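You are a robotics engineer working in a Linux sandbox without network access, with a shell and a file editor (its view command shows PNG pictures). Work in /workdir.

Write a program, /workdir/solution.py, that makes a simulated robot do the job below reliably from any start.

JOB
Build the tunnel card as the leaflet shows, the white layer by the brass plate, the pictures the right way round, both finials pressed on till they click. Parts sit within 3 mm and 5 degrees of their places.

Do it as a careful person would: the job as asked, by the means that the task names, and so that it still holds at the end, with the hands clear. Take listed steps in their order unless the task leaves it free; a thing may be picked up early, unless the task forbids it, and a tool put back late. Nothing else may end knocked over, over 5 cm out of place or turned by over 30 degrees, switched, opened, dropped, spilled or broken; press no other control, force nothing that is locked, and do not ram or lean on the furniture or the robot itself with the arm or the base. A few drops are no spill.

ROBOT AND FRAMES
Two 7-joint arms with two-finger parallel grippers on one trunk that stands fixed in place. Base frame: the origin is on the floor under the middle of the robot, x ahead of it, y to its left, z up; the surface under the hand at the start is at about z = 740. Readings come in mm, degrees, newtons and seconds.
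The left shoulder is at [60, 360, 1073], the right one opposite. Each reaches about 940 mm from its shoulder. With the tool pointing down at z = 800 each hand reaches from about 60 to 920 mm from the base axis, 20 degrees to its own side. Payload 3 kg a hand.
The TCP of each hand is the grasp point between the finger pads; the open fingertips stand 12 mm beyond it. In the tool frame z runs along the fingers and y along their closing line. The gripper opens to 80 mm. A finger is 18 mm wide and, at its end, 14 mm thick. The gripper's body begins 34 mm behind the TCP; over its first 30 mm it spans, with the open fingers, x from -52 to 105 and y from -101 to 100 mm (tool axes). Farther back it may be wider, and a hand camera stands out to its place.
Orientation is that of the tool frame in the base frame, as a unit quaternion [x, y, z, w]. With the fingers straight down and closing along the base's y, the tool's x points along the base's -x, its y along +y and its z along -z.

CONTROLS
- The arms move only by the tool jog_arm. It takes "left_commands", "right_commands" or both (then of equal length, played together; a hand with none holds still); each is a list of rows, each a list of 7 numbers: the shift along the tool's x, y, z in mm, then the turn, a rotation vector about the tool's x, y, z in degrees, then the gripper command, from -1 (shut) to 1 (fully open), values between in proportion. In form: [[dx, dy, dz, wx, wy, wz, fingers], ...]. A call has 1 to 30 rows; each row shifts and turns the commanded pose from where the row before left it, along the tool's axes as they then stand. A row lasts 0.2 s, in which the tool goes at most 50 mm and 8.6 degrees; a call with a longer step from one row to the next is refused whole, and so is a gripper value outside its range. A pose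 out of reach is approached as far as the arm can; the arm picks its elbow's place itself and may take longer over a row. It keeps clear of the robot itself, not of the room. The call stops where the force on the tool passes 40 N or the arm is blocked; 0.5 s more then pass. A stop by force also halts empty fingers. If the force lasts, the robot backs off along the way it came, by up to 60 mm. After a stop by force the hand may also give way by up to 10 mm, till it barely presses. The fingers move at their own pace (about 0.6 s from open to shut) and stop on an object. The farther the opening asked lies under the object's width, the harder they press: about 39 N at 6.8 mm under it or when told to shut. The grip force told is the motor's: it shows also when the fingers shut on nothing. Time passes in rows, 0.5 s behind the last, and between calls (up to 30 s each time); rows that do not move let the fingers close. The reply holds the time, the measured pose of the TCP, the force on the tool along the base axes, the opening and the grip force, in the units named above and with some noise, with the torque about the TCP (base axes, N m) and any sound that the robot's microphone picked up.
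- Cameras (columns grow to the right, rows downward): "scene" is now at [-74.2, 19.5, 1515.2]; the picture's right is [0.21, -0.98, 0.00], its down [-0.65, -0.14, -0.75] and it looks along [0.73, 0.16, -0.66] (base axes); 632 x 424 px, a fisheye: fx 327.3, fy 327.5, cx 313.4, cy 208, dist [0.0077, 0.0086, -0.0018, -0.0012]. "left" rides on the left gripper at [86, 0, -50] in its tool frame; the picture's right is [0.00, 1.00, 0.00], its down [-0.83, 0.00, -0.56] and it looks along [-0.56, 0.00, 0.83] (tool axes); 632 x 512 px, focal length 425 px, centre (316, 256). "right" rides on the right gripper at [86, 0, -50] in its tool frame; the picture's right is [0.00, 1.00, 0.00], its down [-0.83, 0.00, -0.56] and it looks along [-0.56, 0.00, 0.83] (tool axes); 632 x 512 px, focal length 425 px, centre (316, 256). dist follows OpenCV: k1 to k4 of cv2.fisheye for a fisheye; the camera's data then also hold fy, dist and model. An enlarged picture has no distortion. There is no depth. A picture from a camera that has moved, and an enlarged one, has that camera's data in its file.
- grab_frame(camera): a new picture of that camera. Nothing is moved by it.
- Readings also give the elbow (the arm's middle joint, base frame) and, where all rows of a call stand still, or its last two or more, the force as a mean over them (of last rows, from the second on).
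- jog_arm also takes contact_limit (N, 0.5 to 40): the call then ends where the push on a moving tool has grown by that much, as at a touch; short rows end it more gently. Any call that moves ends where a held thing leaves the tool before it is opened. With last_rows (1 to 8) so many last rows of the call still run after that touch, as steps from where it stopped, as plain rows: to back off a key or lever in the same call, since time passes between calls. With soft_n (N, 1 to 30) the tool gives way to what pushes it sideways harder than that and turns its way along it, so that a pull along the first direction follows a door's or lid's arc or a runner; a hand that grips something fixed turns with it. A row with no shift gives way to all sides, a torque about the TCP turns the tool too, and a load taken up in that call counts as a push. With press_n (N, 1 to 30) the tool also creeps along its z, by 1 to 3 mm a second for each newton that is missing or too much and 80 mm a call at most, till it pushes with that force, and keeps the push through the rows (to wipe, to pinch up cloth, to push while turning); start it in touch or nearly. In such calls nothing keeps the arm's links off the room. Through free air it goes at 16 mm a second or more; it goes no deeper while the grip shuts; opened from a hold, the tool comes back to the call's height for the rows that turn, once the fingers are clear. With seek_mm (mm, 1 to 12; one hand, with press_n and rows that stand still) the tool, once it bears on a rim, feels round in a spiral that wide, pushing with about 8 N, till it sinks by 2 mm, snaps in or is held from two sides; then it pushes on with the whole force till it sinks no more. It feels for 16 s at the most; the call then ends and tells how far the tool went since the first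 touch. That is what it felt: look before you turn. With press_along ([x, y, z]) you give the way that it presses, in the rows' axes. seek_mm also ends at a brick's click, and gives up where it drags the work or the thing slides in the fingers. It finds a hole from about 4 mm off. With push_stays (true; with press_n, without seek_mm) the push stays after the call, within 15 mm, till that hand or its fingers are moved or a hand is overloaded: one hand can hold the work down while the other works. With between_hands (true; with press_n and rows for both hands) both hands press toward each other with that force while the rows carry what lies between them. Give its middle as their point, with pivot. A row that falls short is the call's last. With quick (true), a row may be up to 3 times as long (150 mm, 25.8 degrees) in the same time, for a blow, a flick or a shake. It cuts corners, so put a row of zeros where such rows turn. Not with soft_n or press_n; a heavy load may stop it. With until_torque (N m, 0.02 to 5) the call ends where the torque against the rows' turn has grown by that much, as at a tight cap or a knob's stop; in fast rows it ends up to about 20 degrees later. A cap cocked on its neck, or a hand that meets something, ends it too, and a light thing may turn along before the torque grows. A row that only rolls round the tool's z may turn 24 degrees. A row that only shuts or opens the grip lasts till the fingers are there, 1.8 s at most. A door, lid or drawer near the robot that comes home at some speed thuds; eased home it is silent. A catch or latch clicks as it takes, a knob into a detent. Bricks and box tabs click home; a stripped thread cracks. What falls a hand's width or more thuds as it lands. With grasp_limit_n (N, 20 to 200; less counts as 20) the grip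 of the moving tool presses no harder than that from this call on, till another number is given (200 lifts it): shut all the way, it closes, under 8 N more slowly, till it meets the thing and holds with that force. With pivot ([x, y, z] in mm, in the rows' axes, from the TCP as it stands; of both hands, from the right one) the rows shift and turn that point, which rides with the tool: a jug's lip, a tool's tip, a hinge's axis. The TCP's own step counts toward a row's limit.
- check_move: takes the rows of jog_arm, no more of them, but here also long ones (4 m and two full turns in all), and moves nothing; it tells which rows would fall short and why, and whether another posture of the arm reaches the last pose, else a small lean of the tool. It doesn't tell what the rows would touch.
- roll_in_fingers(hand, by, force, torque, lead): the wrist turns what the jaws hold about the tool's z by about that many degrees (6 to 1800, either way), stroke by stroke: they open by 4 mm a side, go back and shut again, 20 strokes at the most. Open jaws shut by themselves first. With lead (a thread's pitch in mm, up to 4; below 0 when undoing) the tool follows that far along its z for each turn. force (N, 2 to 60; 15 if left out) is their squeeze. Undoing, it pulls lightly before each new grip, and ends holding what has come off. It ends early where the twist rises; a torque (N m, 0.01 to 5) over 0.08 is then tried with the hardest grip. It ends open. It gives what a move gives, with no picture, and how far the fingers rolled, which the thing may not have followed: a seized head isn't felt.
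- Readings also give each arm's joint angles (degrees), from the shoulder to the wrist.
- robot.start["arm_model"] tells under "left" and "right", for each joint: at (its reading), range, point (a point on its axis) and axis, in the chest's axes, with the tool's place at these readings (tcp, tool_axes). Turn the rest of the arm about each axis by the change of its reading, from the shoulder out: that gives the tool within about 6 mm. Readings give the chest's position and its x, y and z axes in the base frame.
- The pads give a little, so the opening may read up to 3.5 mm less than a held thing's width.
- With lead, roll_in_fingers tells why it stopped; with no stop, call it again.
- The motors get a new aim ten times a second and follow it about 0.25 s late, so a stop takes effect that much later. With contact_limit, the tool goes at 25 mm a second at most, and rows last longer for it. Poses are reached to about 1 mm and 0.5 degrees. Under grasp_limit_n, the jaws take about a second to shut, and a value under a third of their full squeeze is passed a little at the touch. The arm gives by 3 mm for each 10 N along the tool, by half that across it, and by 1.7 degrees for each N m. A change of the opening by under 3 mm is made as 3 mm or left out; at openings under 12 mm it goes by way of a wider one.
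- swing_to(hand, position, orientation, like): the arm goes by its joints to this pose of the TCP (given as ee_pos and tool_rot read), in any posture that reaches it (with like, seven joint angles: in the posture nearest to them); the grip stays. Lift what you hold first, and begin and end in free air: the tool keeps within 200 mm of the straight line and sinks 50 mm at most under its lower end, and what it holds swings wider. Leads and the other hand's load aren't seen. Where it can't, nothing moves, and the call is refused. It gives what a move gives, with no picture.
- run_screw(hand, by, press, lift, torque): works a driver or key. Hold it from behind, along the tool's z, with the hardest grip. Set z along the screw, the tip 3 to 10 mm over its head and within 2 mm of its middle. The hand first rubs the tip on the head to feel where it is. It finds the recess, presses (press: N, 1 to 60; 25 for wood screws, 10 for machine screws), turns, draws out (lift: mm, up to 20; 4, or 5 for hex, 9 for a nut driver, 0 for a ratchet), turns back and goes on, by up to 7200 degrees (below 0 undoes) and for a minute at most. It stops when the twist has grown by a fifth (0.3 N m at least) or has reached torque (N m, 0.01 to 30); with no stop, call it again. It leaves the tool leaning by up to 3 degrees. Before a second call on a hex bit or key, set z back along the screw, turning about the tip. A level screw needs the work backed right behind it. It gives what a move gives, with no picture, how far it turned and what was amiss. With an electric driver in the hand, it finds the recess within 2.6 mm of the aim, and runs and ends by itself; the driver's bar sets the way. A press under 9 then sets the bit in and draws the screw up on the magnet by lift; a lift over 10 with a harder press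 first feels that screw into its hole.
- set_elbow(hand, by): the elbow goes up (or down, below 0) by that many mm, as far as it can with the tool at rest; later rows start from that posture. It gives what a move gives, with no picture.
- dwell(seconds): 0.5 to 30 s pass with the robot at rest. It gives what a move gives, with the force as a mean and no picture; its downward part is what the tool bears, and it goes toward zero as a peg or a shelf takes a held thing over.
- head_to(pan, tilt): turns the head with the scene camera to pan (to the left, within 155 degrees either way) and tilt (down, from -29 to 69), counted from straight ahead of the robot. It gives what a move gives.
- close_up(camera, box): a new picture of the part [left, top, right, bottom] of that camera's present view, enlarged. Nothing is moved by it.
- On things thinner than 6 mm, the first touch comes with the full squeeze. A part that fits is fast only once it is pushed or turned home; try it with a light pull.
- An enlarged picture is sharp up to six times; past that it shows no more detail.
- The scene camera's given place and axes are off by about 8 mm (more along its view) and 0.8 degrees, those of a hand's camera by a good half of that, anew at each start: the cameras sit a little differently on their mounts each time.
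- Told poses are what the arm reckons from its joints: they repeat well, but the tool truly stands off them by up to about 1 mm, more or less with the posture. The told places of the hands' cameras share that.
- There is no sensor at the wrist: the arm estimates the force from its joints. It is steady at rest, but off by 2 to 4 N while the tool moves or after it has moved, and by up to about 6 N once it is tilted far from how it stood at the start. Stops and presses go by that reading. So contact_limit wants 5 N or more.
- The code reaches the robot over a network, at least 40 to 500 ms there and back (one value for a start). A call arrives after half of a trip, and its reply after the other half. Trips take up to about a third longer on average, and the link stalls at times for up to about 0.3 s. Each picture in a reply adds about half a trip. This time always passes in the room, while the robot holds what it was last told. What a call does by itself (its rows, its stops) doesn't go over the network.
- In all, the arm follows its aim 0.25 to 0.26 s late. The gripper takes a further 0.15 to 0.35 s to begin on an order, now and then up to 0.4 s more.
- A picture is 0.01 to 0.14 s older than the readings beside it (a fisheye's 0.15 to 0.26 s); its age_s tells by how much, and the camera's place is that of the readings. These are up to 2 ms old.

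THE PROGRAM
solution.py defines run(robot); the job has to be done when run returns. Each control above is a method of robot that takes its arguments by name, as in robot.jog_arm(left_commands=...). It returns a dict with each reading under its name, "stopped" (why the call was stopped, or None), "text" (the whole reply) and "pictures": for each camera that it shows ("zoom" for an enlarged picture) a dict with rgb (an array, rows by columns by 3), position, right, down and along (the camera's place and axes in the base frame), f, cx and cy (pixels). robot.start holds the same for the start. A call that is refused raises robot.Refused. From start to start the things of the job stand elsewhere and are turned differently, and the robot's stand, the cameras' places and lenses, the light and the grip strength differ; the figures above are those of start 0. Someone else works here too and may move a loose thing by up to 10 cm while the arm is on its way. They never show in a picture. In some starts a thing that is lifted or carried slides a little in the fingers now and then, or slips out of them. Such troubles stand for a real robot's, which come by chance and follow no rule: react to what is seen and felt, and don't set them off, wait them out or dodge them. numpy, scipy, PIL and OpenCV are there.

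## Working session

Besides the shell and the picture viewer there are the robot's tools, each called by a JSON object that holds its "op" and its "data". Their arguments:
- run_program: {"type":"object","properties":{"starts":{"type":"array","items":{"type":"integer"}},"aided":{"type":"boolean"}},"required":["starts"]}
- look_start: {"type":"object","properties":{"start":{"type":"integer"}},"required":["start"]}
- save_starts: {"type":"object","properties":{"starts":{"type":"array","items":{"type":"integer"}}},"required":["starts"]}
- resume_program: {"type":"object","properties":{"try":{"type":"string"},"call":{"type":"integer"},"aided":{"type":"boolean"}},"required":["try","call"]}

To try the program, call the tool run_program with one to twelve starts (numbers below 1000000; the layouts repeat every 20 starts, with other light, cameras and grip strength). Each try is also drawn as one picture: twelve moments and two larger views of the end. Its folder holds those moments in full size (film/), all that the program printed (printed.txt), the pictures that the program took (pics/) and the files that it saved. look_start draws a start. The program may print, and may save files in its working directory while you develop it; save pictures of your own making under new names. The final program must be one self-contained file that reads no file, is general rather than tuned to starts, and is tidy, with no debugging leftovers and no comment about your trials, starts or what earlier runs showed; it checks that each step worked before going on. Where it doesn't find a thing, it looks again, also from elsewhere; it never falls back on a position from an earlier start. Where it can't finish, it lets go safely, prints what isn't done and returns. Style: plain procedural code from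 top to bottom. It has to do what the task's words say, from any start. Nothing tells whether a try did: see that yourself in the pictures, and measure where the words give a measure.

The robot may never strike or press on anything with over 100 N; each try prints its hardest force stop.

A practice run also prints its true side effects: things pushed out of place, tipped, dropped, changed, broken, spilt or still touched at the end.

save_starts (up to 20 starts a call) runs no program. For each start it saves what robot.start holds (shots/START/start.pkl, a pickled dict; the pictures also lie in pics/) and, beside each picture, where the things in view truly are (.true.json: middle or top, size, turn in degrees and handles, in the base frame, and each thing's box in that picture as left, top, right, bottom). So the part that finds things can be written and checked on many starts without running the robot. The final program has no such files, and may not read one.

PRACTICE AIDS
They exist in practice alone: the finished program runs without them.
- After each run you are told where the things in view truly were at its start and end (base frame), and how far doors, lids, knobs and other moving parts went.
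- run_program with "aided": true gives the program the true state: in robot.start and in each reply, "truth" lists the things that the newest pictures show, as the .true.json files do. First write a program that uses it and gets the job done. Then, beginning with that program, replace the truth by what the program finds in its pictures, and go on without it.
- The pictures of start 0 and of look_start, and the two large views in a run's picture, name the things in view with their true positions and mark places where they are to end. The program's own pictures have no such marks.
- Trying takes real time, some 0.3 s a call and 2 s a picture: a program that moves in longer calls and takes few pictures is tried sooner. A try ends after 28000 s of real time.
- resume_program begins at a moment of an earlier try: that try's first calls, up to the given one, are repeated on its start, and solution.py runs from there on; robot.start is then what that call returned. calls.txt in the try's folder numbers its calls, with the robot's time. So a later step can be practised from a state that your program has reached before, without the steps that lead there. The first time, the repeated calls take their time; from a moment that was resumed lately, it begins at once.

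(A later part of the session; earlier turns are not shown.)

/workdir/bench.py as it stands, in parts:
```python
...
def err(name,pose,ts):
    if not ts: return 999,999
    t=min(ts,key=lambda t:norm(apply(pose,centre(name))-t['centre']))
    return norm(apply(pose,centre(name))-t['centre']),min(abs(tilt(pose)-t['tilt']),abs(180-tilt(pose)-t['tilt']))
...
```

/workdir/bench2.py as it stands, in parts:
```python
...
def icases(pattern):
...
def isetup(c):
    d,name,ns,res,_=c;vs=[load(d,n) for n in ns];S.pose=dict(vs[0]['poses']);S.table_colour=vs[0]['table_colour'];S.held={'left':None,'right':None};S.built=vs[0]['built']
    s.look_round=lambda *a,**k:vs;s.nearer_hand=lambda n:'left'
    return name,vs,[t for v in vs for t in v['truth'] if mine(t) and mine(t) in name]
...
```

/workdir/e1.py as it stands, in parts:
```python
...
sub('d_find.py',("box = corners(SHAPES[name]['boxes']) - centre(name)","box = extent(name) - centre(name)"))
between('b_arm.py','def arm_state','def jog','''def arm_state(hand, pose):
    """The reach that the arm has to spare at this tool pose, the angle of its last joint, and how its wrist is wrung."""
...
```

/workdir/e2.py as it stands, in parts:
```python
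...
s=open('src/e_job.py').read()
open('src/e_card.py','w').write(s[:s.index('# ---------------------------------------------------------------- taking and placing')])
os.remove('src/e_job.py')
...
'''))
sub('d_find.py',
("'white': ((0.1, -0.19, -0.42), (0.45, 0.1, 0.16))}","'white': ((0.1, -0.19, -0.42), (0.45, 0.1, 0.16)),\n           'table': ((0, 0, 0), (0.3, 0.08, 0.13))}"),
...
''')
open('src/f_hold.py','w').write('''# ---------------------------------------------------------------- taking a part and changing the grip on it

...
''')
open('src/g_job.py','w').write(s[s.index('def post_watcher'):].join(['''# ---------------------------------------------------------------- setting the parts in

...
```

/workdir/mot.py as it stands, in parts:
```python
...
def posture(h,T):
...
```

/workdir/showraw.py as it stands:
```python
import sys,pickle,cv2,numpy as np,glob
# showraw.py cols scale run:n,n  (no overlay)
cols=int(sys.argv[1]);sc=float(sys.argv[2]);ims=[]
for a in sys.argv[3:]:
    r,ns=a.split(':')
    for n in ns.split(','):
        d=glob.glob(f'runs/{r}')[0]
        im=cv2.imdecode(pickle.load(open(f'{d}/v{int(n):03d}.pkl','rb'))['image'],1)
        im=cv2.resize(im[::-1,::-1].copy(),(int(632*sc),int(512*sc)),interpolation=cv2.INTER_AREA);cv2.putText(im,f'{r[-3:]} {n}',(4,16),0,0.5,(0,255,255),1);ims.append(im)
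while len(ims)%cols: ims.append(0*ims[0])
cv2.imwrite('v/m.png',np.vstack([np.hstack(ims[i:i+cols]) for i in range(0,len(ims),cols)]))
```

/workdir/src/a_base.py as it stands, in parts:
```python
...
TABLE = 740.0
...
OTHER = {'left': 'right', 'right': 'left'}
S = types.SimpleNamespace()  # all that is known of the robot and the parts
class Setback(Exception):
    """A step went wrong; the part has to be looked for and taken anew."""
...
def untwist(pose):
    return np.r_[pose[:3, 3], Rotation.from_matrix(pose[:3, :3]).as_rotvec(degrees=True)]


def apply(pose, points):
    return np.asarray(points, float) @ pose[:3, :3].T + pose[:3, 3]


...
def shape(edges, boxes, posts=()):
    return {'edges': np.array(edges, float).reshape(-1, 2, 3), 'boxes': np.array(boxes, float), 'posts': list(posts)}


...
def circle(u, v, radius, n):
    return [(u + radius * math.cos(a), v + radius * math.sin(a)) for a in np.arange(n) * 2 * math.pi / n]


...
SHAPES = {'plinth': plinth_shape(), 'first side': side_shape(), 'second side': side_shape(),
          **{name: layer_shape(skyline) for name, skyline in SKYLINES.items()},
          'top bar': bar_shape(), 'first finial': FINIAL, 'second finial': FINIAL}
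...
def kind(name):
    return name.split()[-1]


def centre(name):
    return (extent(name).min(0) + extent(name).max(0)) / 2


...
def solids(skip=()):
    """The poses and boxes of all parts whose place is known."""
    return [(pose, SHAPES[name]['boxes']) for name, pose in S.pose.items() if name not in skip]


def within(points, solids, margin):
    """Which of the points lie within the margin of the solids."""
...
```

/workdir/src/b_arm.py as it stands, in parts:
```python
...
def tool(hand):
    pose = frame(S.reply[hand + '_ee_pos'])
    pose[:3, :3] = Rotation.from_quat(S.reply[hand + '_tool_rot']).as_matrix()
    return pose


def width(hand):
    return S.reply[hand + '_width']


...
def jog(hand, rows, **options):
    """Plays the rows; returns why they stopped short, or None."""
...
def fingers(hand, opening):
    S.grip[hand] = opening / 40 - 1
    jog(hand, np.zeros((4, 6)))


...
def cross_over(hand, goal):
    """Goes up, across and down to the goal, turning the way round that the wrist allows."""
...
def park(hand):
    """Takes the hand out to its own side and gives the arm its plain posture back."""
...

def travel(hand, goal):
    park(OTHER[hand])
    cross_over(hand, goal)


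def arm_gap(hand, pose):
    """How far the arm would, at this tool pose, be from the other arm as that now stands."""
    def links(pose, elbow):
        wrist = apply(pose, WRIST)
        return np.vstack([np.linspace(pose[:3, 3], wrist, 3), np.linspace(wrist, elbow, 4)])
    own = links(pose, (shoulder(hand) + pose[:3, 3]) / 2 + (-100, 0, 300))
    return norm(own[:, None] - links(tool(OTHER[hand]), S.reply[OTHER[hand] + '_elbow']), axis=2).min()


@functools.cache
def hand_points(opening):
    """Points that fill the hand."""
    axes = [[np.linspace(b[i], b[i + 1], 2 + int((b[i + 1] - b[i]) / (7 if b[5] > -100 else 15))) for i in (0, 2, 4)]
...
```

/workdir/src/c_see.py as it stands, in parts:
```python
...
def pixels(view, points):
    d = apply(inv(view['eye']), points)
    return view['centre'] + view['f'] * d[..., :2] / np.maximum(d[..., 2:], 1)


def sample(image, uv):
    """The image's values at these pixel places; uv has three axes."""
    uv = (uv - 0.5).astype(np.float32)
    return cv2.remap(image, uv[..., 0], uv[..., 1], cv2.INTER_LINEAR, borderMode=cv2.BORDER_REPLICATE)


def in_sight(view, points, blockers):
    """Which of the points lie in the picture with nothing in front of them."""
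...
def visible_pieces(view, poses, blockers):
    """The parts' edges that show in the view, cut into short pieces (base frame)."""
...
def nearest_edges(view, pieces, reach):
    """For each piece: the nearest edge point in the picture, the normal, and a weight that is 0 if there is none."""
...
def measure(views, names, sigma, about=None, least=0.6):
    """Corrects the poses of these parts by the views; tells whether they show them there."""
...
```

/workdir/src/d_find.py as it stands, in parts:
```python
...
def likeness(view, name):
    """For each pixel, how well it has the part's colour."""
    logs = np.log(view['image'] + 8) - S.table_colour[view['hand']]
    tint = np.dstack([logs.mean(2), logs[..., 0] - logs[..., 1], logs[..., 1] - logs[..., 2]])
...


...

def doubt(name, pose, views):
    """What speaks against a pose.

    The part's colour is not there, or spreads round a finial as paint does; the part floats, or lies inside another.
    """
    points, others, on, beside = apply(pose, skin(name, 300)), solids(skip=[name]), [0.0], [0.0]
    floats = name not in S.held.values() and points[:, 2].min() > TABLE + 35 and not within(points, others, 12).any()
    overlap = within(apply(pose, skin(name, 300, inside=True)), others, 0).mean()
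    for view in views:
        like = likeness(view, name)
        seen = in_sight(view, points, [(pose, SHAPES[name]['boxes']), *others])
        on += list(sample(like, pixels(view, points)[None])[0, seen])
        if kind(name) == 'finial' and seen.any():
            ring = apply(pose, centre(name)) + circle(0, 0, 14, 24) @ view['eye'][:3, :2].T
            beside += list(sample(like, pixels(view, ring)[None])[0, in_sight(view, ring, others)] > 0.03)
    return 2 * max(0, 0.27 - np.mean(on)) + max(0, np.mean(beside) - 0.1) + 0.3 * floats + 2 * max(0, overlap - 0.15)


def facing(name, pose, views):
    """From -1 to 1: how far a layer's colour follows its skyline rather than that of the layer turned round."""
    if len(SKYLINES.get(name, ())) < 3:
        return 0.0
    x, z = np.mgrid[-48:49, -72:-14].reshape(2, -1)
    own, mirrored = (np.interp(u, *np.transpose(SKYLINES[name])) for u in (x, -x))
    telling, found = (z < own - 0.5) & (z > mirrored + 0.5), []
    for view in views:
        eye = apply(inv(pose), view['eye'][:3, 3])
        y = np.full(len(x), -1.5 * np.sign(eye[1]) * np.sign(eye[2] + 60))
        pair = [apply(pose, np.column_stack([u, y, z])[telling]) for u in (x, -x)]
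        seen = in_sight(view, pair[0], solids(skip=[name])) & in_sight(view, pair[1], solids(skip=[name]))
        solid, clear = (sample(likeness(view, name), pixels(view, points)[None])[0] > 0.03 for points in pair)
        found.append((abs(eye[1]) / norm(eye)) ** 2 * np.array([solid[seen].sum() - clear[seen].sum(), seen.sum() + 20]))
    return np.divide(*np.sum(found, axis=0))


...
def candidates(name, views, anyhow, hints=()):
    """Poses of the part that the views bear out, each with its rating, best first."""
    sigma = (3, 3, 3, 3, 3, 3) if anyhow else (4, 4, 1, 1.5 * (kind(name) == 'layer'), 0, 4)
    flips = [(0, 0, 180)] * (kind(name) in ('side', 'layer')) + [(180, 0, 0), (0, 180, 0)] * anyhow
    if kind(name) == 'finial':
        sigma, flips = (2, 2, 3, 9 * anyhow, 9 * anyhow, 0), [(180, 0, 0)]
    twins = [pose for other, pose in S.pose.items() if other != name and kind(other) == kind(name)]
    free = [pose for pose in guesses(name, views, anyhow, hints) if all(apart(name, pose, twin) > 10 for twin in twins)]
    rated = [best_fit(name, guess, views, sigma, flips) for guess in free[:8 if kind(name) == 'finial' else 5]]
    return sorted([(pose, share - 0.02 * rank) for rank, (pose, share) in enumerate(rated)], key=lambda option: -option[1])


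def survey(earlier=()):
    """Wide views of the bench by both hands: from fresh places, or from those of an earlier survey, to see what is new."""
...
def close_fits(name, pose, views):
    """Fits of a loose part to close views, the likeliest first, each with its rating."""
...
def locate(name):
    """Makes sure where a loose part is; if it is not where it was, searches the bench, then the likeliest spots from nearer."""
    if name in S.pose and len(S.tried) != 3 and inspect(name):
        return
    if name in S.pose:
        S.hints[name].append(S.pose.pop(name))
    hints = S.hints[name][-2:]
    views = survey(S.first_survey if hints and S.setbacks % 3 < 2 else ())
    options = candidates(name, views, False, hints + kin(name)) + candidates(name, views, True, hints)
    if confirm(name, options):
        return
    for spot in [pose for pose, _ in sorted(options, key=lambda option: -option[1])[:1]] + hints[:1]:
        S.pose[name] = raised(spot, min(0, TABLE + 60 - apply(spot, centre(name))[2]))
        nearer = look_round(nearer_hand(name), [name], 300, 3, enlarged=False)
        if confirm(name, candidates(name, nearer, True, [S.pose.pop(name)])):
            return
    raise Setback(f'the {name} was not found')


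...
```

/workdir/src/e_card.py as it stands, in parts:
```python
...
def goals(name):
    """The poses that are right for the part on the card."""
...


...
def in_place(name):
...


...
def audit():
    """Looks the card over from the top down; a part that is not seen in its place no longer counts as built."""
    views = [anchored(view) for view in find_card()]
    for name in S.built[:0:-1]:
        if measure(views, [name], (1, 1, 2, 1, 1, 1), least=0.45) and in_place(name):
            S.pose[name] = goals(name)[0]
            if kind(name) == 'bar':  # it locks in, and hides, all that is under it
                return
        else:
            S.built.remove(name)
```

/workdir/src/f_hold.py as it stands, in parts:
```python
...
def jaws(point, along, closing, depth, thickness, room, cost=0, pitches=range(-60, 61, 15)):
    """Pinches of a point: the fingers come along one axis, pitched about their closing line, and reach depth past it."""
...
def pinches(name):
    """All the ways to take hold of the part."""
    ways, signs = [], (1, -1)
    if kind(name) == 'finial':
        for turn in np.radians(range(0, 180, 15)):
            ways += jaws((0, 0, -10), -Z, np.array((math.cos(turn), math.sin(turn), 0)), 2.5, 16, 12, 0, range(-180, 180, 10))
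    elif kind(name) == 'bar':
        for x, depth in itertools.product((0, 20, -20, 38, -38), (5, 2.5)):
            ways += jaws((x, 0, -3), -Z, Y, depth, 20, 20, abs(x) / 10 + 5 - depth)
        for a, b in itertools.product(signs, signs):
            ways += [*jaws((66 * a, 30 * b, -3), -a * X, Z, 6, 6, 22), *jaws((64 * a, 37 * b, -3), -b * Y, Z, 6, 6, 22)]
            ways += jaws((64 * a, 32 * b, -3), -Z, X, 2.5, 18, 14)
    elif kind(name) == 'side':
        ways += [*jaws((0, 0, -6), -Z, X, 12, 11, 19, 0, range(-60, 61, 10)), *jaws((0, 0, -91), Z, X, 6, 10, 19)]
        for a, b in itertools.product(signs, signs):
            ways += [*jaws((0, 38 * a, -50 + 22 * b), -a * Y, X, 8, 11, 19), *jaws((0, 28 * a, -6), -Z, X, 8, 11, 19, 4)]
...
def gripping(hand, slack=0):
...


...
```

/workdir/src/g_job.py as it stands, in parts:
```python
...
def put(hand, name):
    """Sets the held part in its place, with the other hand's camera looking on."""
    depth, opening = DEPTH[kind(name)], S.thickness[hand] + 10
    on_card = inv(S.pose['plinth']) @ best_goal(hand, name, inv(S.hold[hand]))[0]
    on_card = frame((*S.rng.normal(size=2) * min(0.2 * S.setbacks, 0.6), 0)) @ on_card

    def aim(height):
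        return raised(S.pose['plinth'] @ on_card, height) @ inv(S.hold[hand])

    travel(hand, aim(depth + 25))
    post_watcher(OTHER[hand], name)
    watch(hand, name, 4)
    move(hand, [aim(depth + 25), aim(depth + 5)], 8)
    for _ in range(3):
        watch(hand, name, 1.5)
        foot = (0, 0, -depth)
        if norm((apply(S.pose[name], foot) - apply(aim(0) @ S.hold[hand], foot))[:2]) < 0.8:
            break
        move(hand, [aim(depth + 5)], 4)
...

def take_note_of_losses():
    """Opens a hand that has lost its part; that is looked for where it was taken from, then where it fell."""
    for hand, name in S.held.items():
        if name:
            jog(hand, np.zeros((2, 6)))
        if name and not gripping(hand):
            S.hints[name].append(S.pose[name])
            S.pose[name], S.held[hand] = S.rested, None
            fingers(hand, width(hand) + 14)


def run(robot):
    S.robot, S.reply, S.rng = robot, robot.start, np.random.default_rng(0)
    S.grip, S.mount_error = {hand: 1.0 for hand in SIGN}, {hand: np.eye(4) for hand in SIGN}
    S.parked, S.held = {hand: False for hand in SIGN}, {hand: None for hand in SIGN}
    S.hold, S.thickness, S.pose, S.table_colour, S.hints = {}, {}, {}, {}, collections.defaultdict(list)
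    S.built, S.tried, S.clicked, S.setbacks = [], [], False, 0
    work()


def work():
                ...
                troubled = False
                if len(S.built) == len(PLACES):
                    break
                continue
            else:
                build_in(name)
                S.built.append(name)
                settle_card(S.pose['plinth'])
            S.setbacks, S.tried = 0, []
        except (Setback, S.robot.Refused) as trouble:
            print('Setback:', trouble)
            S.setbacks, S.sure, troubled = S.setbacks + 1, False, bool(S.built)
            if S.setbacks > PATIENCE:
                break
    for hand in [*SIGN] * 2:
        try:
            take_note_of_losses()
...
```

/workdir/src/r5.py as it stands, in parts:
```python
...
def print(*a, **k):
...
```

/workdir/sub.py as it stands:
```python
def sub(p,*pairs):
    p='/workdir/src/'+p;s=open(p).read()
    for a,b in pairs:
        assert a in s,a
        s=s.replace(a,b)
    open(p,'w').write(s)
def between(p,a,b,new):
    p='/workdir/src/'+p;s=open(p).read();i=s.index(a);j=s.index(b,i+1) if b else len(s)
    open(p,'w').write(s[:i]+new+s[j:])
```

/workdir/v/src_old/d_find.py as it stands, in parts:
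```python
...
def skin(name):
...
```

```bash
cd /workdir; python vw.py 024_start124:245:370 | cut -c1-175; cat bench.py; cat bench2.py
```

```text
== 024_start124
Setback: the second side did not go in c 245
stopped (right hand): the held thing left the tool
v[85, 86, 87] fir 0.97 vs [-1.2 -0.8 0.3] tilt 0/0 yaw 136/137
v[88, 89] sec 0.50 vs [-49.2 54.2 -49.7] tilt 89/0 yaw -46/137 False
cand F 90 | 0.55 vs [-347.8 7.6 1.] tilt 0/0 yaw 179/137 | 0.54 vs [-108.4 -171.1 42.] tilt 0/108 yaw 3/89 | 0.44 vs [111.7 -293.4 41.3] tilt 0/108 yaw -16/89
cand T 90 | 0.81 vs [151.9 -322.8 31.3] tilt 114/108 yaw -180/89 | 0.65 vs [-131.9 -168.9 22.8] tilt 90/108 yaw -0/89 | 0.52 vs [125.1 -308.9 2.7] tilt 97/108 yaw -110/89
v[98, 99] sec 0.69 vs [156.7 -322.9 29.1] tilt 118/108 yaw 0/89  True
take (second side) c 284
 (right ([0. -41.9 -29. -58.1 58.1 75.7] 11 30 2.50) 0)
v[100] sec 0.64 vs [156.2 -323. 28.9] tilt 118/108 yaw 0/89
Setback: the fingers did not get hold of the second side c 292
v[101, 102] sec 0.67 vs [156.6 -321.5 28.9] tilt 114/108 yaw -180/89  True
take (second side) c 296
 (right ([0. 42. -72. 69.3 69.3 -69.3] 11 30 0.00) 0)
v[103] sec 0.68 vs [155. -321.5 26.9] tilt 114/108 yaw -180/89
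Setback: the fingers did not get hold of the second side c 304
v[104, 105] sec 0.64 vs [155.8 -321.6 19.9] tilt 116/108 yaw 0/89  True
take (second side) c 308
 (right ([0. -3. -96.2 -23.5 -23.5 -87.8] 10 29 5.00) 0)
v[106] sec 0.53 vs [153.5 -321.8 17.3] tilt 115/108 yaw 0/89
stopped in row 5 (right hand): the force on the to
Setback: the fingers did not get hold of the second side c 314
v[107, 108, 109] fir 0.96 vs [-1.2 -0.4 0.4] tilt 0/0 yaw 136/137
cand F 110 | 0.56 vs [-102.1 -169.9 41.1] tilt 0/108 yaw -179/89 | 0.44 vs [-102.5 -89.7 41.1] tilt 0/108 yaw -179/89 | 0.43 vs [-102.8 -61.6 41.4] tilt 0/108 yaw -179/89
cand T 110 | 0.72 vs [155.2 -232.5 38.] tilt 133/108 yaw -1/89 | 0.71 vs [161.3 -267.6 28.6] tilt 143/108 yaw -1/89 | 0.56 vs [-2.1 -2.2 2.6] tilt 94/108 yaw 52/89
v[118, 119] sec 0.61 vs [150.6 -240.2 24.1] tilt 119/108 yaw -180/89 False
v[120, 121] sec 0.49 vs [160. -267.4 30.9] tilt 133/108 yaw -180/89 False
v[122, 123] sec 0.45 vs [-104.5 -167.7 40.2] tilt 1/108 yaw -180/89 False
cand T 124 | 0.65 vs [163.2 -320.9 22.5] tilt 100/108 yaw -180/89 | 0.55 vs [328.9 -26.8 16.9] tilt 102/108 yaw -2/89 | 0.45 vs [306.5 -30.2 28.1] tilt 78/108 yaw 179/89
v[127, 128] sec 0.73 vs [166.6 -320.9 23.4] tilt 101/108 yaw 0/89 False
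v[129, 130] sec 0.86 vs [327.9 -27. 14.2] tilt 105/108 yaw 0/89  True
take (second side) c 366
 (right ([4.9 0. -103.9 68.9 -0. -166.3] 60 74 7.50) 0)
v[131] sec 0.18 vs [328. -26.6 15.3] tilt 105/108 yaw 0/89
Setback: the second side is not where it was c 369
# offline benchmark of the search for dropped parts
from off import *
import re,os
def cases(pattern='0*'):
    out=[]
    for d in sorted(glob.glob('/workdir/runs/'+pattern)):
        if not os.path.exists(d+'/log.txt'): continue
        c=None
        for l in open(d+'/log.txt'):
            m=re.search(r'build_in .* c (\d+)',l)
            if m:c=int(m.group(1))
            m=re.match(r'\s+cand (\w+ \w+) True \[(.*?)\]',l)
            if m and c is not None and os.path.exists(f'{d}/s{c:04d}.pkl'): out.append((d,c,m.group(1),eval(m.group(2))))
    return out
def rough_novelty(view,earlier):
    grid = np.dstack(np.meshgrid(*map(np.arange, view['size']))) + 0.5
    rays=np.dstack([(grid - view['centre']) / view['f'], np.ones(grid.shape[:2])])@view['eye'][:3,:3].T;e=view['eye'][:3,3]
    t=(745-e[2])/np.minimum(rays[...,2],-.05);n=np.array((-1,0,.45));t2=((np.array((S.back+50,0,740))-e)@n)/np.minimum(rays@n,-.01)
    uv=pixels(earlier,e+rays*np.minimum(t,t2)[...,None]);ins=((uv>0)&(uv<view['size'])).all(2)
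    now, then = np.log(view['image'] + 20), np.log(sample(earlier['image'],uv) + 20)
    now -= np.median(now - then, axis=(0, 1));K=np.ones((9,9))
    excess = np.maximum(now - cv2.dilate(then, K), cv2.erode(then, K) - now).max(2)*ins
    return 0.2 + 0.8 * cv2.dilate(np.float32(cv2.blur(excess, (3, 3)) > 0.08), np.ones((11, 11)))
def setup(case):
    d,c,name,ns=case
    S.held={'left':None,'right':None};S.hints=collections.defaultdict(list);S.holders=[];vars(S).update(pickle.load(open(f'{d}/s{c:04d}.pkl','rb')))
    vs=[load(d,n) for n in ns];S.held={'left':None,'right':None}
    hints=list(S.hints[name])+([S.pose[name]] if name in S.pose else [])
    S.pose=dict(vs[-1]['poses']);S.pose.pop(name,None);S.built=vs[-1]['built'];S.rng=np.random.default_rng(0)
    if len(vs)>=8:
        for h in SIGN:S.table_colour[h]=table_colour([v for v in vs if v['hand']==h])
    if os.environ.get('NEW') and len(vs)==8:
        for k,v in enumerate(vs):
            o=load(d,k+1) if os.path.exists(f'{d}/v001.pkl') and not re.search('01[5679]_|020_',d) else None
            if o:
                o['eye']=o['told']@inv(v['told'])@v['eye']
                v['new']=rough_novelty(v,o)
    ts={}
    for v in vs:
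        for t in v['truth']:
            if mine(t) and mine(t) in name and all(norm(apply(p,centre(n))-t['centre'])>8 for n,p in S.pose.items() if kind(n)==kind(name) and mine(t) in n): ts[tuple(np.round(np.array(t['centre'])/5))]=t
    return name,vs,hints[-2:],list(ts.values())
def err(name,pose,ts):
    if not ts: return 999,999
    t=min(ts,key=lambda t:norm(apply(pose,centre(name))-t['centre']))
    return norm(apply(pose,centre(name))-t['centre']),min(abs(tilt(pose)-t['tilt']),abs(180-tilt(pose)-t['tilt']))
if __name__=='__main__':
    C=cases(sys.argv[1]);part=int(sys.argv[2]);sel=sys.argv[3] if len(sys.argv)>3 else ''
    seen=set()
    for i,case in enumerate(C):
        if 2<=i<=7 or i==22 or i%2!=part or not re.search(sel,case[2]): continue
        name,vs,hints,ts=setup(case);t0=time.time()
        o=candidates(name,vs,True,hints)
        e=[err(name,p,ts) for p,r in o];ok=[k for k,(a,b) in enumerate(e) if a<6 and (b<15 or kind(name)=='finial')]
        print(i,case[0][-12:],case[1],name[:9],'OK ' if ok and ok[0]==0 else f'r{ok[0]} ' if ok else 'MISS',*[f'{r:.2f}({a:.0f},{b:.0f})' for (p,r),(a,b) in list(zip(o,e))[:3]],f'{time.time()-t0:.0f}s',flush=True)
# offline benchmark of inspect
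from off import *
import re,os
def icases(pattern):
    out=[]
    for d in sorted(glob.glob('/workdir/runs/'+pattern)):
        if not os.path.exists(d+'/log.txt'): continue
        last=None;trouble=False
        for l in open(d+'/log.txt'):
            m=re.match(r'\s+v(\[\d+, \d+\]) ',l)
            if m:last=eval(m.group(1))
            if l.startswith('Setback') and 'plan' not in l: trouble=True
            if re.match(r'\s+put ',l): trouble=False
            m=re.match(r'\s+inspect \((.*?)\) -> (\w+)',l)
            if m: out.append((d,m.group(1),last,m.group(2),trouble))
    return out
def isetup(c):
    d,name,ns,res,_=c;vs=[load(d,n) for n in ns];S.pose=dict(vs[0]['poses']);S.table_colour=vs[0]['table_colour'];S.held={'left':None,'right':None};S.built=vs[0]['built']
    s.look_round=lambda *a,**k:vs;s.nearer_hand=lambda n:'left'
    return name,vs,[t for v in vs for t in v['truth'] if mine(t) and mine(t) in name]
from bench import err
if __name__=='__main__':
    for i,c in enumerate(icases(sys.argv[1])):
        if i%2!=int(sys.argv[2]) or not re.search(sys.argv[3],c[1]) or not (c[4] or 'white' in c[1] or 'yel' in c[1]):continue
        name,vs,ts=isetup(c);e0=err(name,S.pose[name],ts);R=[];bf=s.best_fit
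        def spy(*a):
            o=bf(*a);R.append(o);return o
        s.best_fit=spy;ok=inspect(name);s.best_fit=bf
        pose,r=max(R,key=lambda o:o[1]) if not ok else (S.pose[name],max(o[1] for o in R));e=err(name,pose,ts)
        on,be=[0],[0]
        for v in vs:
            L=likeness(v,name)
            for pts,acc in ((skin(name,200),on),(halo(name,100),be)):
                pts=apply(pose,pts);acc+=list(sample(L,pixels(v,pts)[None])[0,in_sight(v,pts,[(pose,SHAPES[name]['boxes']),*solids(skip=[name])])])
        good=e[0]<5 and e[1]<12
        print(i,c[0][-12:],name[:9],c[2],'TP' if ok and good else 'FP' if ok else 'FN' if e0[0]<15 else 'TN',f'{r:.2f} on {np.mean(on):.2f} be {np.mean(be):.2f} e0',np.round(e0),np.round(e),flush=True)
```

```bash
cd /workdir; python showraw.py 4 0.6 024_start124:90,91,92,93,94,95,96,97,98,99,129,130; python - <<'E'
import cv2,numpy as np
ims=[cv2.resize(cv2.imread(f'/workdir/runs/024_start124/n{n:03d}.png')[::-1,::-1],(379,307)) for n in range(90,98)]
m=cv2.imread('/workdir/v/m.png')
cv2.imwrite('/workdir/v/m.png',np.vstack([m,cv2.resize(np.vstack([np.hstack(ims[:4]),np.hstack(ims[4:])]),(m.shape[1],400))]))
E
```

```text
[ WARN:0@0.006] global loadsave.cpp:275 findDecoder imread_('/workdir/runs/024_start124/n090.png'): can't open/read file: check file path/integrity
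Traceback (most recent call last):
  File "<stdin>", line 2, in <module>
TypeError: 'NoneType' object is not subscriptable
```

View /workdir/v/m.png

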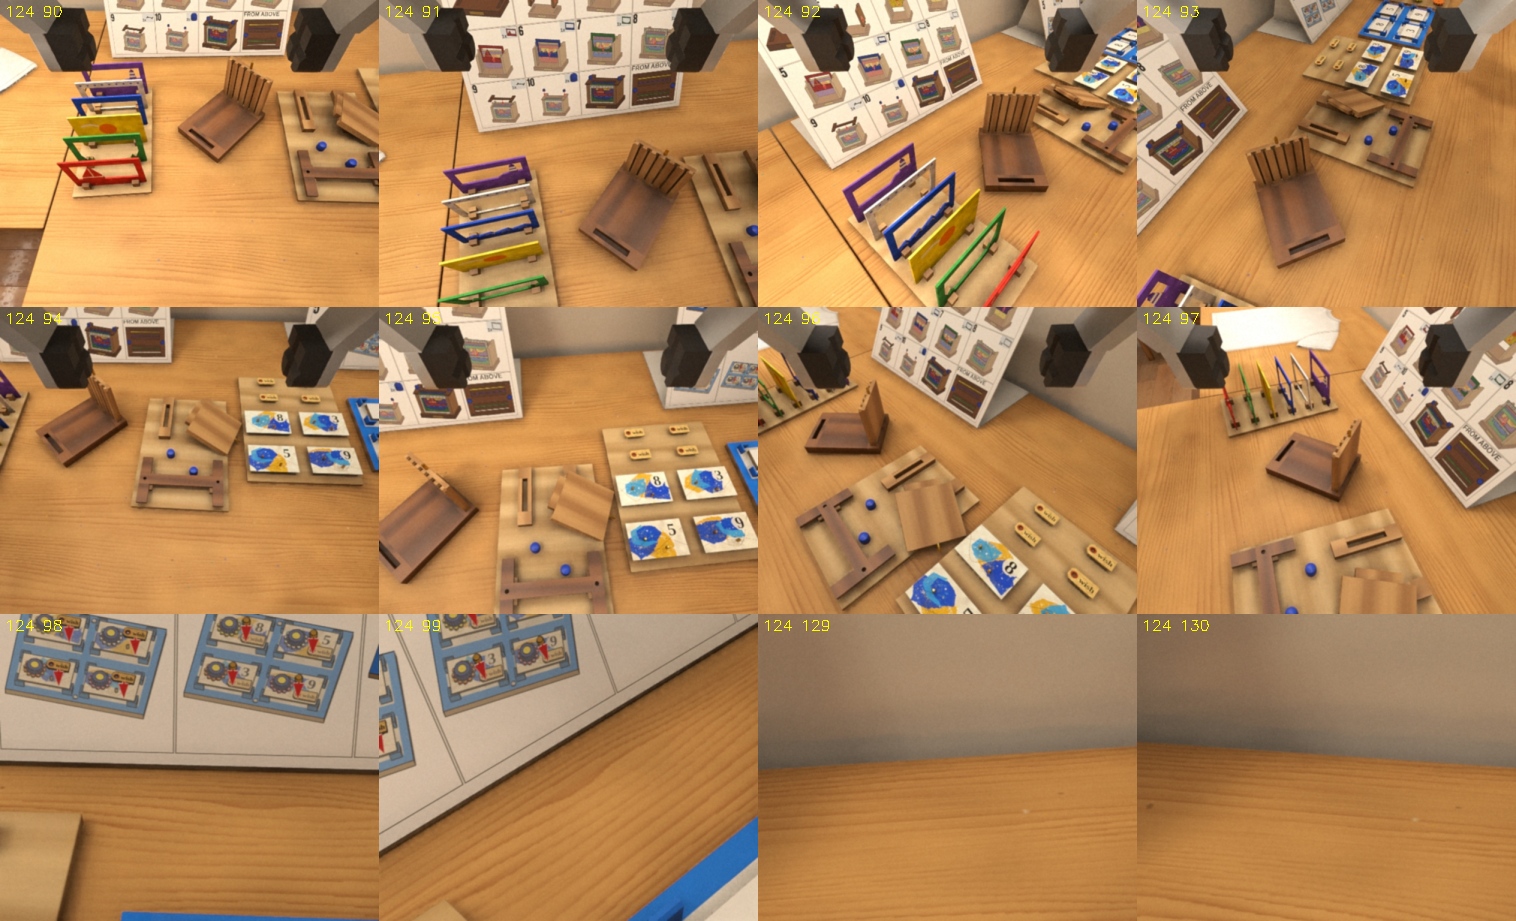

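```bash
cd /workdir; cat > t28.py <<'E'
from bench2 import *
for i,c in enumerate(icases(sys.argv[1])):
    if not re.search('side|bar|white',c[1]) or not (c[4] or i%7==0) or i%2!=int(sys.argv[2]):continue
    name,vs,ts=isetup(c);e0=err(name,S.pose[name],ts)
    if 'plinth' not in S.pose: continue
    pose,r=max(close_fits(name,S.pose[name],vs),key=lambda o:o[1]);e=err(name,pose,ts)
    W=[];G=[];Dn=[]
    for v in vs:
        p=visible_pieces(v,{name:pose},solids(skip=[name]))
        if len(p)<6: continue
        pts,nn,w=nearest_edges(v,p,3);g=abs(((pts-pixels(v,p).mean(1))*nn).sum(1));W+=list(w);G+=list(g);Dn+=list(abs((p[:,1]-p[:,0])@pose[:3,:3]).argmax(1))
    W,G,Dn=map(np.array,(W,G,Dn))
    if not len(W): continue
    C=0.15*W/(1-W)
    print(c[0][-12:],name[:8],c[2],'GOOD' if e[0]<5 and e[1]<12 else 'near' if e[0]<20 else 'bad ',f'{r:.2f} |',*[f'{np.mean((C>t)&(G<2)):.2f}' for t in (0,.06,.09,.13)],'|',*[f'{np.mean(((C>0)&(G<2))[Dn==k]):.2f}/{(Dn==k).sum()}' for k in range(3) if (Dn==k).any()],flush=True)
E
(timeout 560 python t28.py '02[14]*' 0 > v/a0.txt &  timeout 560 python t28.py '02[14]*' 1 > v/a1.txt; wait); cat v/a0.txt v/a1.txt | sort -k6,6 -k7,7n | awk '{$1=substr($1,10);print}' | cut -c1-120
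```

```text
121 second s [91, 92] GOOD 0.77 | 0.82 0.77 0.68 0.56 | 0.61/31 0.81/70 0.88/128
122 first si [30, 31] GOOD 0.78 | 0.86 0.82 0.76 0.68 | 0.75/8 0.80/103 0.94/100
132 white la [178, 179] GOOD 0.80 | 0.95 0.95 0.94 0.94 | 0.95/166 0.89/9 0.95/104
124 second s [69, 70] GOOD 0.82 | 0.84 0.81 0.75 0.69 | 0.82/11 0.77/124 0.93/92
123 white la [175, 176] GOOD 0.83 | 0.94 0.91 0.88 0.86 | 0.93/141 0.78/9 0.97/67
132 white la [184, 185] GOOD 0.84 | 0.89 0.88 0.88 0.86 | 0.83/156 0.89/9 0.99/98
114 white la [119, 120] GOOD 0.87 | 0.97 0.94 0.92 0.86 | 0.96/172 1.00/8 0.98/63
121 first si [30, 31] GOOD 0.87 | 0.91 0.89 0.86 0.84 | 0.56/39 0.77/106 0.98/439
132 second s [61, 62] GOOD 0.87 | 0.91 0.88 0.82 0.77 | 0.81/53 0.92/131 0.95/86
108 first si [17, 18] GOOD 0.88 | 0.92 0.90 0.85 0.80 | 0.87/54 0.89/103 0.96/172
109 white la [125, 126] GOOD 0.88 | 0.94 0.92 0.89 0.87 | 0.91/175 1.00/8 1.00/61
123 first si [30, 31] GOOD 0.88 | 0.93 0.90 0.86 0.81 | 0.68/41 0.88/107 0.96/429
125 first si [30, 31] GOOD 0.88 | 0.92 0.91 0.87 0.79 | 0.80/54 0.91/85 0.97/173
123 white la [162, 163] GOOD 0.89 | 0.96 0.93 0.89 0.85 | 0.94/173 1.00/8 1.00/65
124 first si [30, 31] GOOD 0.89 | 0.92 0.87 0.84 0.82 | 0.58/31 0.71/96 0.98/453
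125 white la [248, 249] GOOD 0.89 | 0.94 0.94 0.93 0.90 | 0.91/176 0.89/9 1.00/100
110 first si [17, 18] GOOD 0.90 | 0.93 0.89 0.87 0.81 | 0.84/56 0.89/103 0.98/171
123 second s [62, 63] GOOD 0.90 | 0.92 0.89 0.84 0.82 | 0.77/39 0.75/118 0.98/424
124 first si [36, 37] GOOD 0.90 | 0.92 0.88 0.85 0.81 | 0.61/31 0.74/98 0.97/454
111 white la [116, 117] GOOD 0.91 | 0.96 0.94 0.92 0.88 | 0.98/151 1.00/7 0.90/58
125 second s [48, 49] GOOD 0.91 | 0.94 0.92 0.89 0.85 | 0.88/25 0.77/111 0.99/382
125 second s [35, 36] GOOD 0.92 | 0.94 0.90 0.85 0.81 | 0.86/57 0.93/110 0.98/168
125 white la [235, 236] GOOD 0.92 | 0.94 0.91 0.86 0.79 | 0.94/162 1.00/8 0.92/63
109 top bar [176, 177] GOOD 0.93 | 0.94 0.91 0.89 0.85 | 0.94/124 0.97/109 0.80/15
111 top bar [170, 171] GOOD 0.94 | 0.98 0.94 0.91 0.83 | 0.98/126 0.99/103 0.85/13
113 white la [175, 176] GOOD 0.94 | 0.97 0.94 0.89 0.80 | 0.97/167 1.00/8 0.98/61
121 top bar [241, 242] GOOD 0.96 | 0.96 0.96 0.94 0.89 | 0.97/120 0.97/119 0.85/13
113 top bar [208, 209] GOOD 0.97 | 0.98 0.96 0.91 0.87 | 0.99/125 0.97/109 0.87/15
113 top bar [221, 222] GOOD 0.98 | 0.99 0.98 0.97 0.96 | 0.99/123 0.99/109 0.93/15
115 top bar [171, 172] GOOD 0.98 | 1.00 0.98 0.96 0.93 | 1.00/126 1.00/109 0.93/15
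115 top bar [184, 185] GOOD 0.98 | 0.99 0.99 0.98 0.96 | 0.99/123 1.00/120 0.93/15
122 white la [197, 198] GOOD 0.98 | 0.88 0.88 0.88 0.86 | 0.83/151 0.88/8 1.00/75
110 white la [145, 146] GOOD 0.99 | 1.00 1.00 0.99 0.97 | 0.99/149 1.00/6 1.00/53
112 top bar [181, 182] GOOD 0.99 | 0.99 0.98 0.96 0.94 | 1.00/123 0.99/110 0.93/15
112 top bar [184, 185] GOOD 0.99 | 1.00 0.99 0.98 0.95 | 1.00/127 1.00/109 1.00/15
125 top bar [270, 271] GOOD 0.99 | 1.00 1.00 0.98 0.94 | 1.00/126 1.00/109 1.00/15
124 second s [88, 89] bad -1.20 | 0.52 0.45 0.44 0.43 | 0.00/2 0.46/52 0.57/72
125 white la [238, 239] bad -0.13 | 0.27 0.19 0.16 0.14 | 0.31/170 0.25/8 0.16/69
111 top bar [173, 174] bad -0.04 | 0.24 0.20 0.19 0.17 | 0.22/125 0.23/104 0.42/12
121 top bar [231, 232] bad -0.02 | 0.28 0.21 0.18 0.17 | 0.23/124 0.31/96 0.58/12
123 white la [165, 166] bad 0.01 | 0.30 0.21 0.18 0.17 | 0.30/175 0.38/8 0.29/65
124 second s [122, 123] bad 0.02 | 0.55 0.44 0.36 0.30 | 0.43/56 0.60/144 0.53/73
109 white la [128, 129] bad 0.04 | 0.32 0.22 0.17 0.14 | 0.35/171 0.43/7 0.21/63
122 white la [187, 188] bad 0.04 | 0.33 0.27 0.20 0.16 | 0.36/165 0.00/8 0.29/55
109 white la [163, 164] bad 0.13 | 0.84 0.75 0.61 0.49 | 0.89/148 0.20/5 0.73/41
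124 second s [120, 121] bad 0.20 | 0.50 0.48 0.45 0.43 | 0.22/18 0.39/120 0.59/179
113 top bar [211, 212] bad 0.21 | 0.38 0.29 0.24 0.22 | 0.31/127 0.44/119 0.50/14
109 white la [156, 157] bad 0.24 | 0.69 0.61 0.53 0.45 | 0.71/58 0.43/7 0.70/108
132 white la [168, 169] bad 0.24 | 0.47 0.40 0.37 0.34 | 0.49/167 0.62/8 0.41/73
111 top bar [183, 184] bad 0.27 | 0.29 0.22 0.20 0.18 | 0.19/108 0.36/129 0.33/15
112 white la [153, 154] bad 0.29 | 0.64 0.61 0.60 0.60 | 0.62/96 0.38/8 0.67/96
111 top bar [202, 203] bad 0.30 | 0.71 0.62 0.47 0.45 | 0.82/122 0.60/55 0.15/13
111 white la [119, 120] bad 0.30 | 0.38 0.35 0.33 0.31 | 0.46/162 0.43/7 0.23/82
132 second s [51, 52] bad 0.30 | 0.33 0.20 0.14 0.11 | 0.51/57 0.32/97 0.23/90
115 top bar [174, 175] bad 0.33 | 0.36 0.27 0.24 0.23 | 0.36/129 0.34/113 0.50/12
124 first si [20, 21] bad 0.34 | 0.39 0.29 0.22 0.18 | 0.51/57 0.58/128 0.21/169
121 first si [20, 21] bad 0.35 | 0.43 0.37 0.34 0.32 | 0.44/55 0.44/94 0.42/171
112 white la [167, 168] bad 0.36 | 0.61 0.52 0.49 0.46 | 0.60/90 0.50/8 0.62/85
123 second s [52, 53] bad 0.37 | 0.44 0.35 0.30 0.26 | 0.41/58 0.59/116 0.28/97
124 second s [59, 60] bad 0.37 | 0.42 0.37 0.30 0.27 | 0.49/51 0.53/122 0.20/79
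123 first si [20, 21] bad 0.39 | 0.50 0.42 0.38 0.36 | 0.51/47 0.42/100 0.54/175
121 second s [54, 55] bad 0.40 | 0.44 0.40 0.37 0.34 | 0.46/57 0.42/107 0.44/167
122 first si [20, 21] bad 0.41 | 0.47 0.39 0.37 0.32 | 0.45/55 0.40/101 0.52/180
125 first si [20, 21] bad 0.41 | 0.43 0.36 0.33 0.31 | 0.41/58 0.43/104 0.43/169
109 white la [160, 161] bad 0.42 | 0.77 0.68 0.56 0.48 | 0.85/170 0.17/6 0.51/39
111 top bar [185, 186] bad 0.42 | 0.56 0.46 0.37 0.26 | 0.72/114 0.36/69 0.21/14
112 white la [140, 141] bad 0.42 | 0.67 0.57 0.46 0.39 | 0.69/137 0.20/5 0.67/54
121 second s [64, 65] bad 0.42 | 0.45 0.41 0.38 0.33 | 0.25/12 0.34/122 0.60/107
115 white la [149, 150] bad 0.44 | 0.46 0.41 0.41 0.39 | 0.48/147 0.17/6 0.43/35
124 second s [127, 128] bad 0.46 | 0.76 0.73 0.68 0.65 | 0.35/40 0.44/39 0.86/292
121 second s [66, 67] bad 0.47 | 0.54 0.37 0.25 0.20 | 0.25/8 0.65/130 0.25/40
125 second s [38, 39] bad 0.47 | 0.55 0.42 0.36 0.33 | 0.65/57 0.67/121 0.33/95
111 white la [165, 166] bad 0.49 | 0.53 0.50 0.49 0.42 | 0.59/131 0.25/8 0.43/58
109 white la [138, 139] bad 0.50 | 0.58 0.50 0.43 0.40 | 0.57/70 0.22/9 0.62/112
111 top bar [200, 201] bad 0.51 | 0.66 0.57 0.53 0.52 | 0.68/56 0.69/127 0.17/12
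111 white la [133, 134] bad 0.51 | 0.55 0.46 0.40 0.39 | 0.27/56 0.29/7 0.71/110
109 white la [146, 147] bad 0.52 | 0.57 0.54 0.54 0.54 | 0.53/167 0.29/7 0.87/31
111 white la [163, 164] bad 0.52 | 0.55 0.52 0.48 0.44 | 0.57/74 0.00/8 0.58/101
111 top bar [198, 199] bad 0.53 | 0.48 0.43 0.39 0.36 | 0.57/47 0.48/127 0.00/11
111 white la [161, 162] bad 0.53 | 0.53 0.52 0.51 0.48 | 0.63/189 0.22/9 0.36/110
124 second s [118, 119] bad 0.55 | 0.62 0.56 0.51 0.48 | 0.10/59 0.57/98 0.78/218
109 white la [158, 159] bad 0.56 | 0.60 0.56 0.53 0.46 | 0.70/104 0.25/8 0.51/77
111 white la [135, 136] bad 0.57 | 0.59 0.55 0.50 0.47 | 0.60/72 0.00/7 0.62/108
112 white la [163, 164] bad 0.57 | 0.60 0.57 0.56 0.54 | 0.65/136 0.17/6 0.54/56
111 white la [131, 132] bad 0.59 | 0.60 0.57 0.56 0.55 | 0.65/155 0.29/7 0.51/43
111 white la [129, 130] bad 0.60 | 0.68 0.64 0.62 0.60 | 0.75/123 0.00/5 0.50/32
111 white la [151, 152] bad 0.60 | 0.60 0.60 0.58 0.57 | 0.61/160 0.14/7 0.64/36
112 white la [165, 166] bad 0.60 | 0.65 0.60 0.58 0.54 | 0.59/137 0.57/7 0.81/53
109 white la [140, 141] bad 0.63 | 0.77 0.77 0.76 0.74 | 0.75/138 0.20/5 0.90/50
124 second s [104, 105] bad 0.63 | 0.67 0.64 0.61 0.59 | 0.05/20 0.39/85 0.85/214
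112 white la [178, 179] bad 0.64 | 0.74 0.69 0.63 0.60 | 0.80/135 0.50/10 0.68/103
115 white la [159, 160] bad 0.64 | 0.67 0.66 0.65 0.63 | 0.71/157 0.43/7 0.62/117
124 second s [101, 102] bad 0.65 | 0.68 0.64 0.61 0.60 | 0.19/27 0.40/57 0.78/288
115 white la [165, 166] bad 0.67 | 0.69 0.68 0.67 0.66 | 0.75/172 0.67/9 0.59/113
115 white la [168, 169] bad 0.67 | 0.74 0.72 0.71 0.70 | 0.88/136 0.40/10 0.58/103
111 white la [148, 149] bad 0.68 | 0.76 0.71 0.69 0.69 | 0.82/157 0.17/6 0.52/29
112 white la [175, 176] bad 0.68 | 0.69 0.68 0.68 0.66 | 0.79/145 0.83/6 0.56/121
112 white la [169, 170] bad 0.69 | 0.73 0.72 0.69 0.68 | 0.83/125 0.12/8 0.67/116
121 second s [77, 78] bad 0.69 | 0.72 0.68 0.59 0.49 | 0.05/21 0.49/59 0.82/254
121 second s [80, 81] bad 0.70 | 0.77 0.74 0.70 0.67 | 0.00/20 0.63/105 0.91/211
124 second s [98, 99] bad 0.70 | 0.72 0.69 0.65 0.64 | 0.09/22 0.43/51 0.82/280
121 second s [71, 72] bad 0.72 | 0.75 0.71 0.66 0.58 | 0.00/21 0.59/64 0.86/243
111 white la [167, 168] bad 0.77 | 0.81 0.78 0.78 0.78 | 0.79/148 0.67/6 0.89/45
109 white la [173, 174] bad 0.80 | 0.82 0.81 0.80 0.77 | 0.83/139 0.20/5 0.83/46
124 second s [129, 130] bad 0.87 | 0.87 0.84 0.75 0.72 | 0.00/20 0.75/59 0.95/316
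```

```bash
cd /workdir; python - <<'E'
from sub import *
between('d_find.py','def doubt(','def facing(','''def patchiness(name, pose, views):
    """How far the edges along one of the part's axes are missing, as they are where wood grain mimics the others."""
    found, sought = np.full(3, 3.0), np.full(3, 3.0)
    for view in views:
        pieces = visible_pieces(view, {name: pose}, solids(skip=[name]))
        if len(pieces):
            points, _, weights = nearest_edges(view, pieces, 3)
            axes = abs((pieces[:, 1] - pieces[:, 0]) @ pose[:3, :3]).argmax(1)
            found += np.bincount(axes, (weights > 0) & (norm(points - pixels(view, pieces).mean(1), axis=1) < 2), 3)
            sought += np.bincount(axes, minlength=3)
    return max(0, 0.5 - min(found / sought))


def doubt(name, pose, views):
    """What speaks against a pose.

    The part floats, or lies inside another; its colour is not there, or spreads round a finial as paint does.
    """
    points, others, on, beside = apply(pose, skin(name, 300)), solids(skip=[name]), [0.0], [0.0]
    floats = name not in S.held.values() and points[:, 2].min() > TABLE + 35 and not within(points, others, 12).any()
    overlap = within(apply(pose, skin(name, 300, inside=True)), others, 0).mean()
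    against = 0.3 * floats + 2 * max(0, overlap - 0.15) + (patchiness(name, pose, views) if kind(name) in ('side', 'bar') else 0)
    for view in views:
        like = likeness(view, name)
        seen = in_sight(view, points, [(pose, SHAPES[name]['boxes']), *others])
        on += list(sample(like, pixels(view, points)[None])[0, seen])
        if kind(name) == 'finial' and seen.any():
            ring = apply(pose, centre(name)) + circle(0, 0, 14, 24) @ view['eye'][:3, :2].T
            beside += list(sample(like, pixels(view, ring)[None])[0, in_sight(view, ring, others)] > 0.03)
    return against + 2 * max(0, 0.27 - np.mean(on)) + max(0, np.mean(beside) - 0.1)


''')
sub('d_find.py',("free[:8 if kind(name) == 'finial' else 5]","free[:8 if anyhow or kind(name) == 'finial' else 5]"),
("""    views = survey(S.first_survey if hints and S.setbacks % 3 < 2 else ())
""","""    S.searches += 1
    views = survey(S.first_survey if hints and S.searches % 2 else ())
"""))
sub('e_card.py',("""        if measure(views, [name], (1, 1, 2, 1, 1, 1), least=0.45) and in_place(name):
""","""        if measure(views, [name], (1, 1, 2, 0.5, 1, 0.5), least=0.5 + doubt(name, S.pose[name], views)) and in_place(name):
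"""))
between('g_job.py','def take_note_of_losses','def run(','''def take_note_of_losses():
    """Opens a hand that has lost its part; that may have fallen back to where it was taken from, or into its place."""
    for hand, name in S.held.items():
        if name:
            jog(hand, np.zeros((2, 6)))
        if name and not gripping(hand):
            fell = S.pose.pop(name)
            S.hints[name], S.held[hand], S.searches = [fell], None, 0
            S.pose.update({name: pose for pose in (S.rested, goals(name)[0]) if norm((pose - fell)[:2, 3]) < 50})
            fingers(hand, width(hand) + 14)


''')
sub('g_job.py',("S.built, S.tried, S.clicked, S.setbacks = [], [], False, 0","S.built, S.tried, S.clicked, S.setbacks, S.searches = [], [], False, 0, 0"),
("S.setbacks, S.tried = 0, []","S.setbacks, S.searches, S.tried = 0, 0, []"),
("""    travel(hand, aim(depth + 25))
    post_watcher""","""    if not travel(hand, aim(depth + 25)):
        raise Setback(f'the arm does not reach the place of the {name}')
    post_watcher"""))
between('b_arm.py','def travel(','def arm_gap','''def travel(hand, goal):
    """Goes to the goal with the other hand out of the way; tells whether it got there.

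    An arm that is contorted, or falls short, starts anew from its plain posture.
    """
    park(OTHER[hand])
    joints = S.reply[hand + '_joint angles']
    for anew in (abs(joints[0]) > 85 or abs(joints[2]) > 75, True):
        if anew:
            park(hand)
        cross_over(hand, goal)
        if norm(untwist(inv(goal) @ tool(hand))) < 5:
            return True
    return False


''')
sub('f_hold.py',("""range(-180, 180, 10))
""","""range(-180, 180, 10))
        ways += jaws((0, 0, -7.5), X, Z, 5.5, 14, 12, 0, range(-180, 180, 15))
"""))
E
grep -n "finial" src/f_hold.py
```

```text
7:SLANT_LIMIT = {'side': 36, 'layer': 24, 'bar': 24, 'finial': 15}  # of the tool, as it sets the part in
22:    if kind(name) == 'finial':
76:    if kind(name) == 'finial':
111:    if kind(name) == 'finial':
150:    if not follow(hand, [at @ frame((0, 0, -22))], 10) and feel_toward(hand, at, 5) < (7 if kind(name) == 'finial' else 4):
167:    sigma = (1.5, 1.5, 1.5, 0, 0, 0) if kind(name) == 'finial' else (1.5, 1.5, 0.8, 0.7, 0.3, 0.7)
175:    S.sure = tilt(S.rested) < 8 or kind(name) == 'finial'
232:    """Lays the held part on the bare table, as nearly upright (a finial) or flat as the hand can."""
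239:        awry = tilt(at @ S.hold[hand]) if kind(name) == 'finial' else np.ptp(points[:, 2])
```

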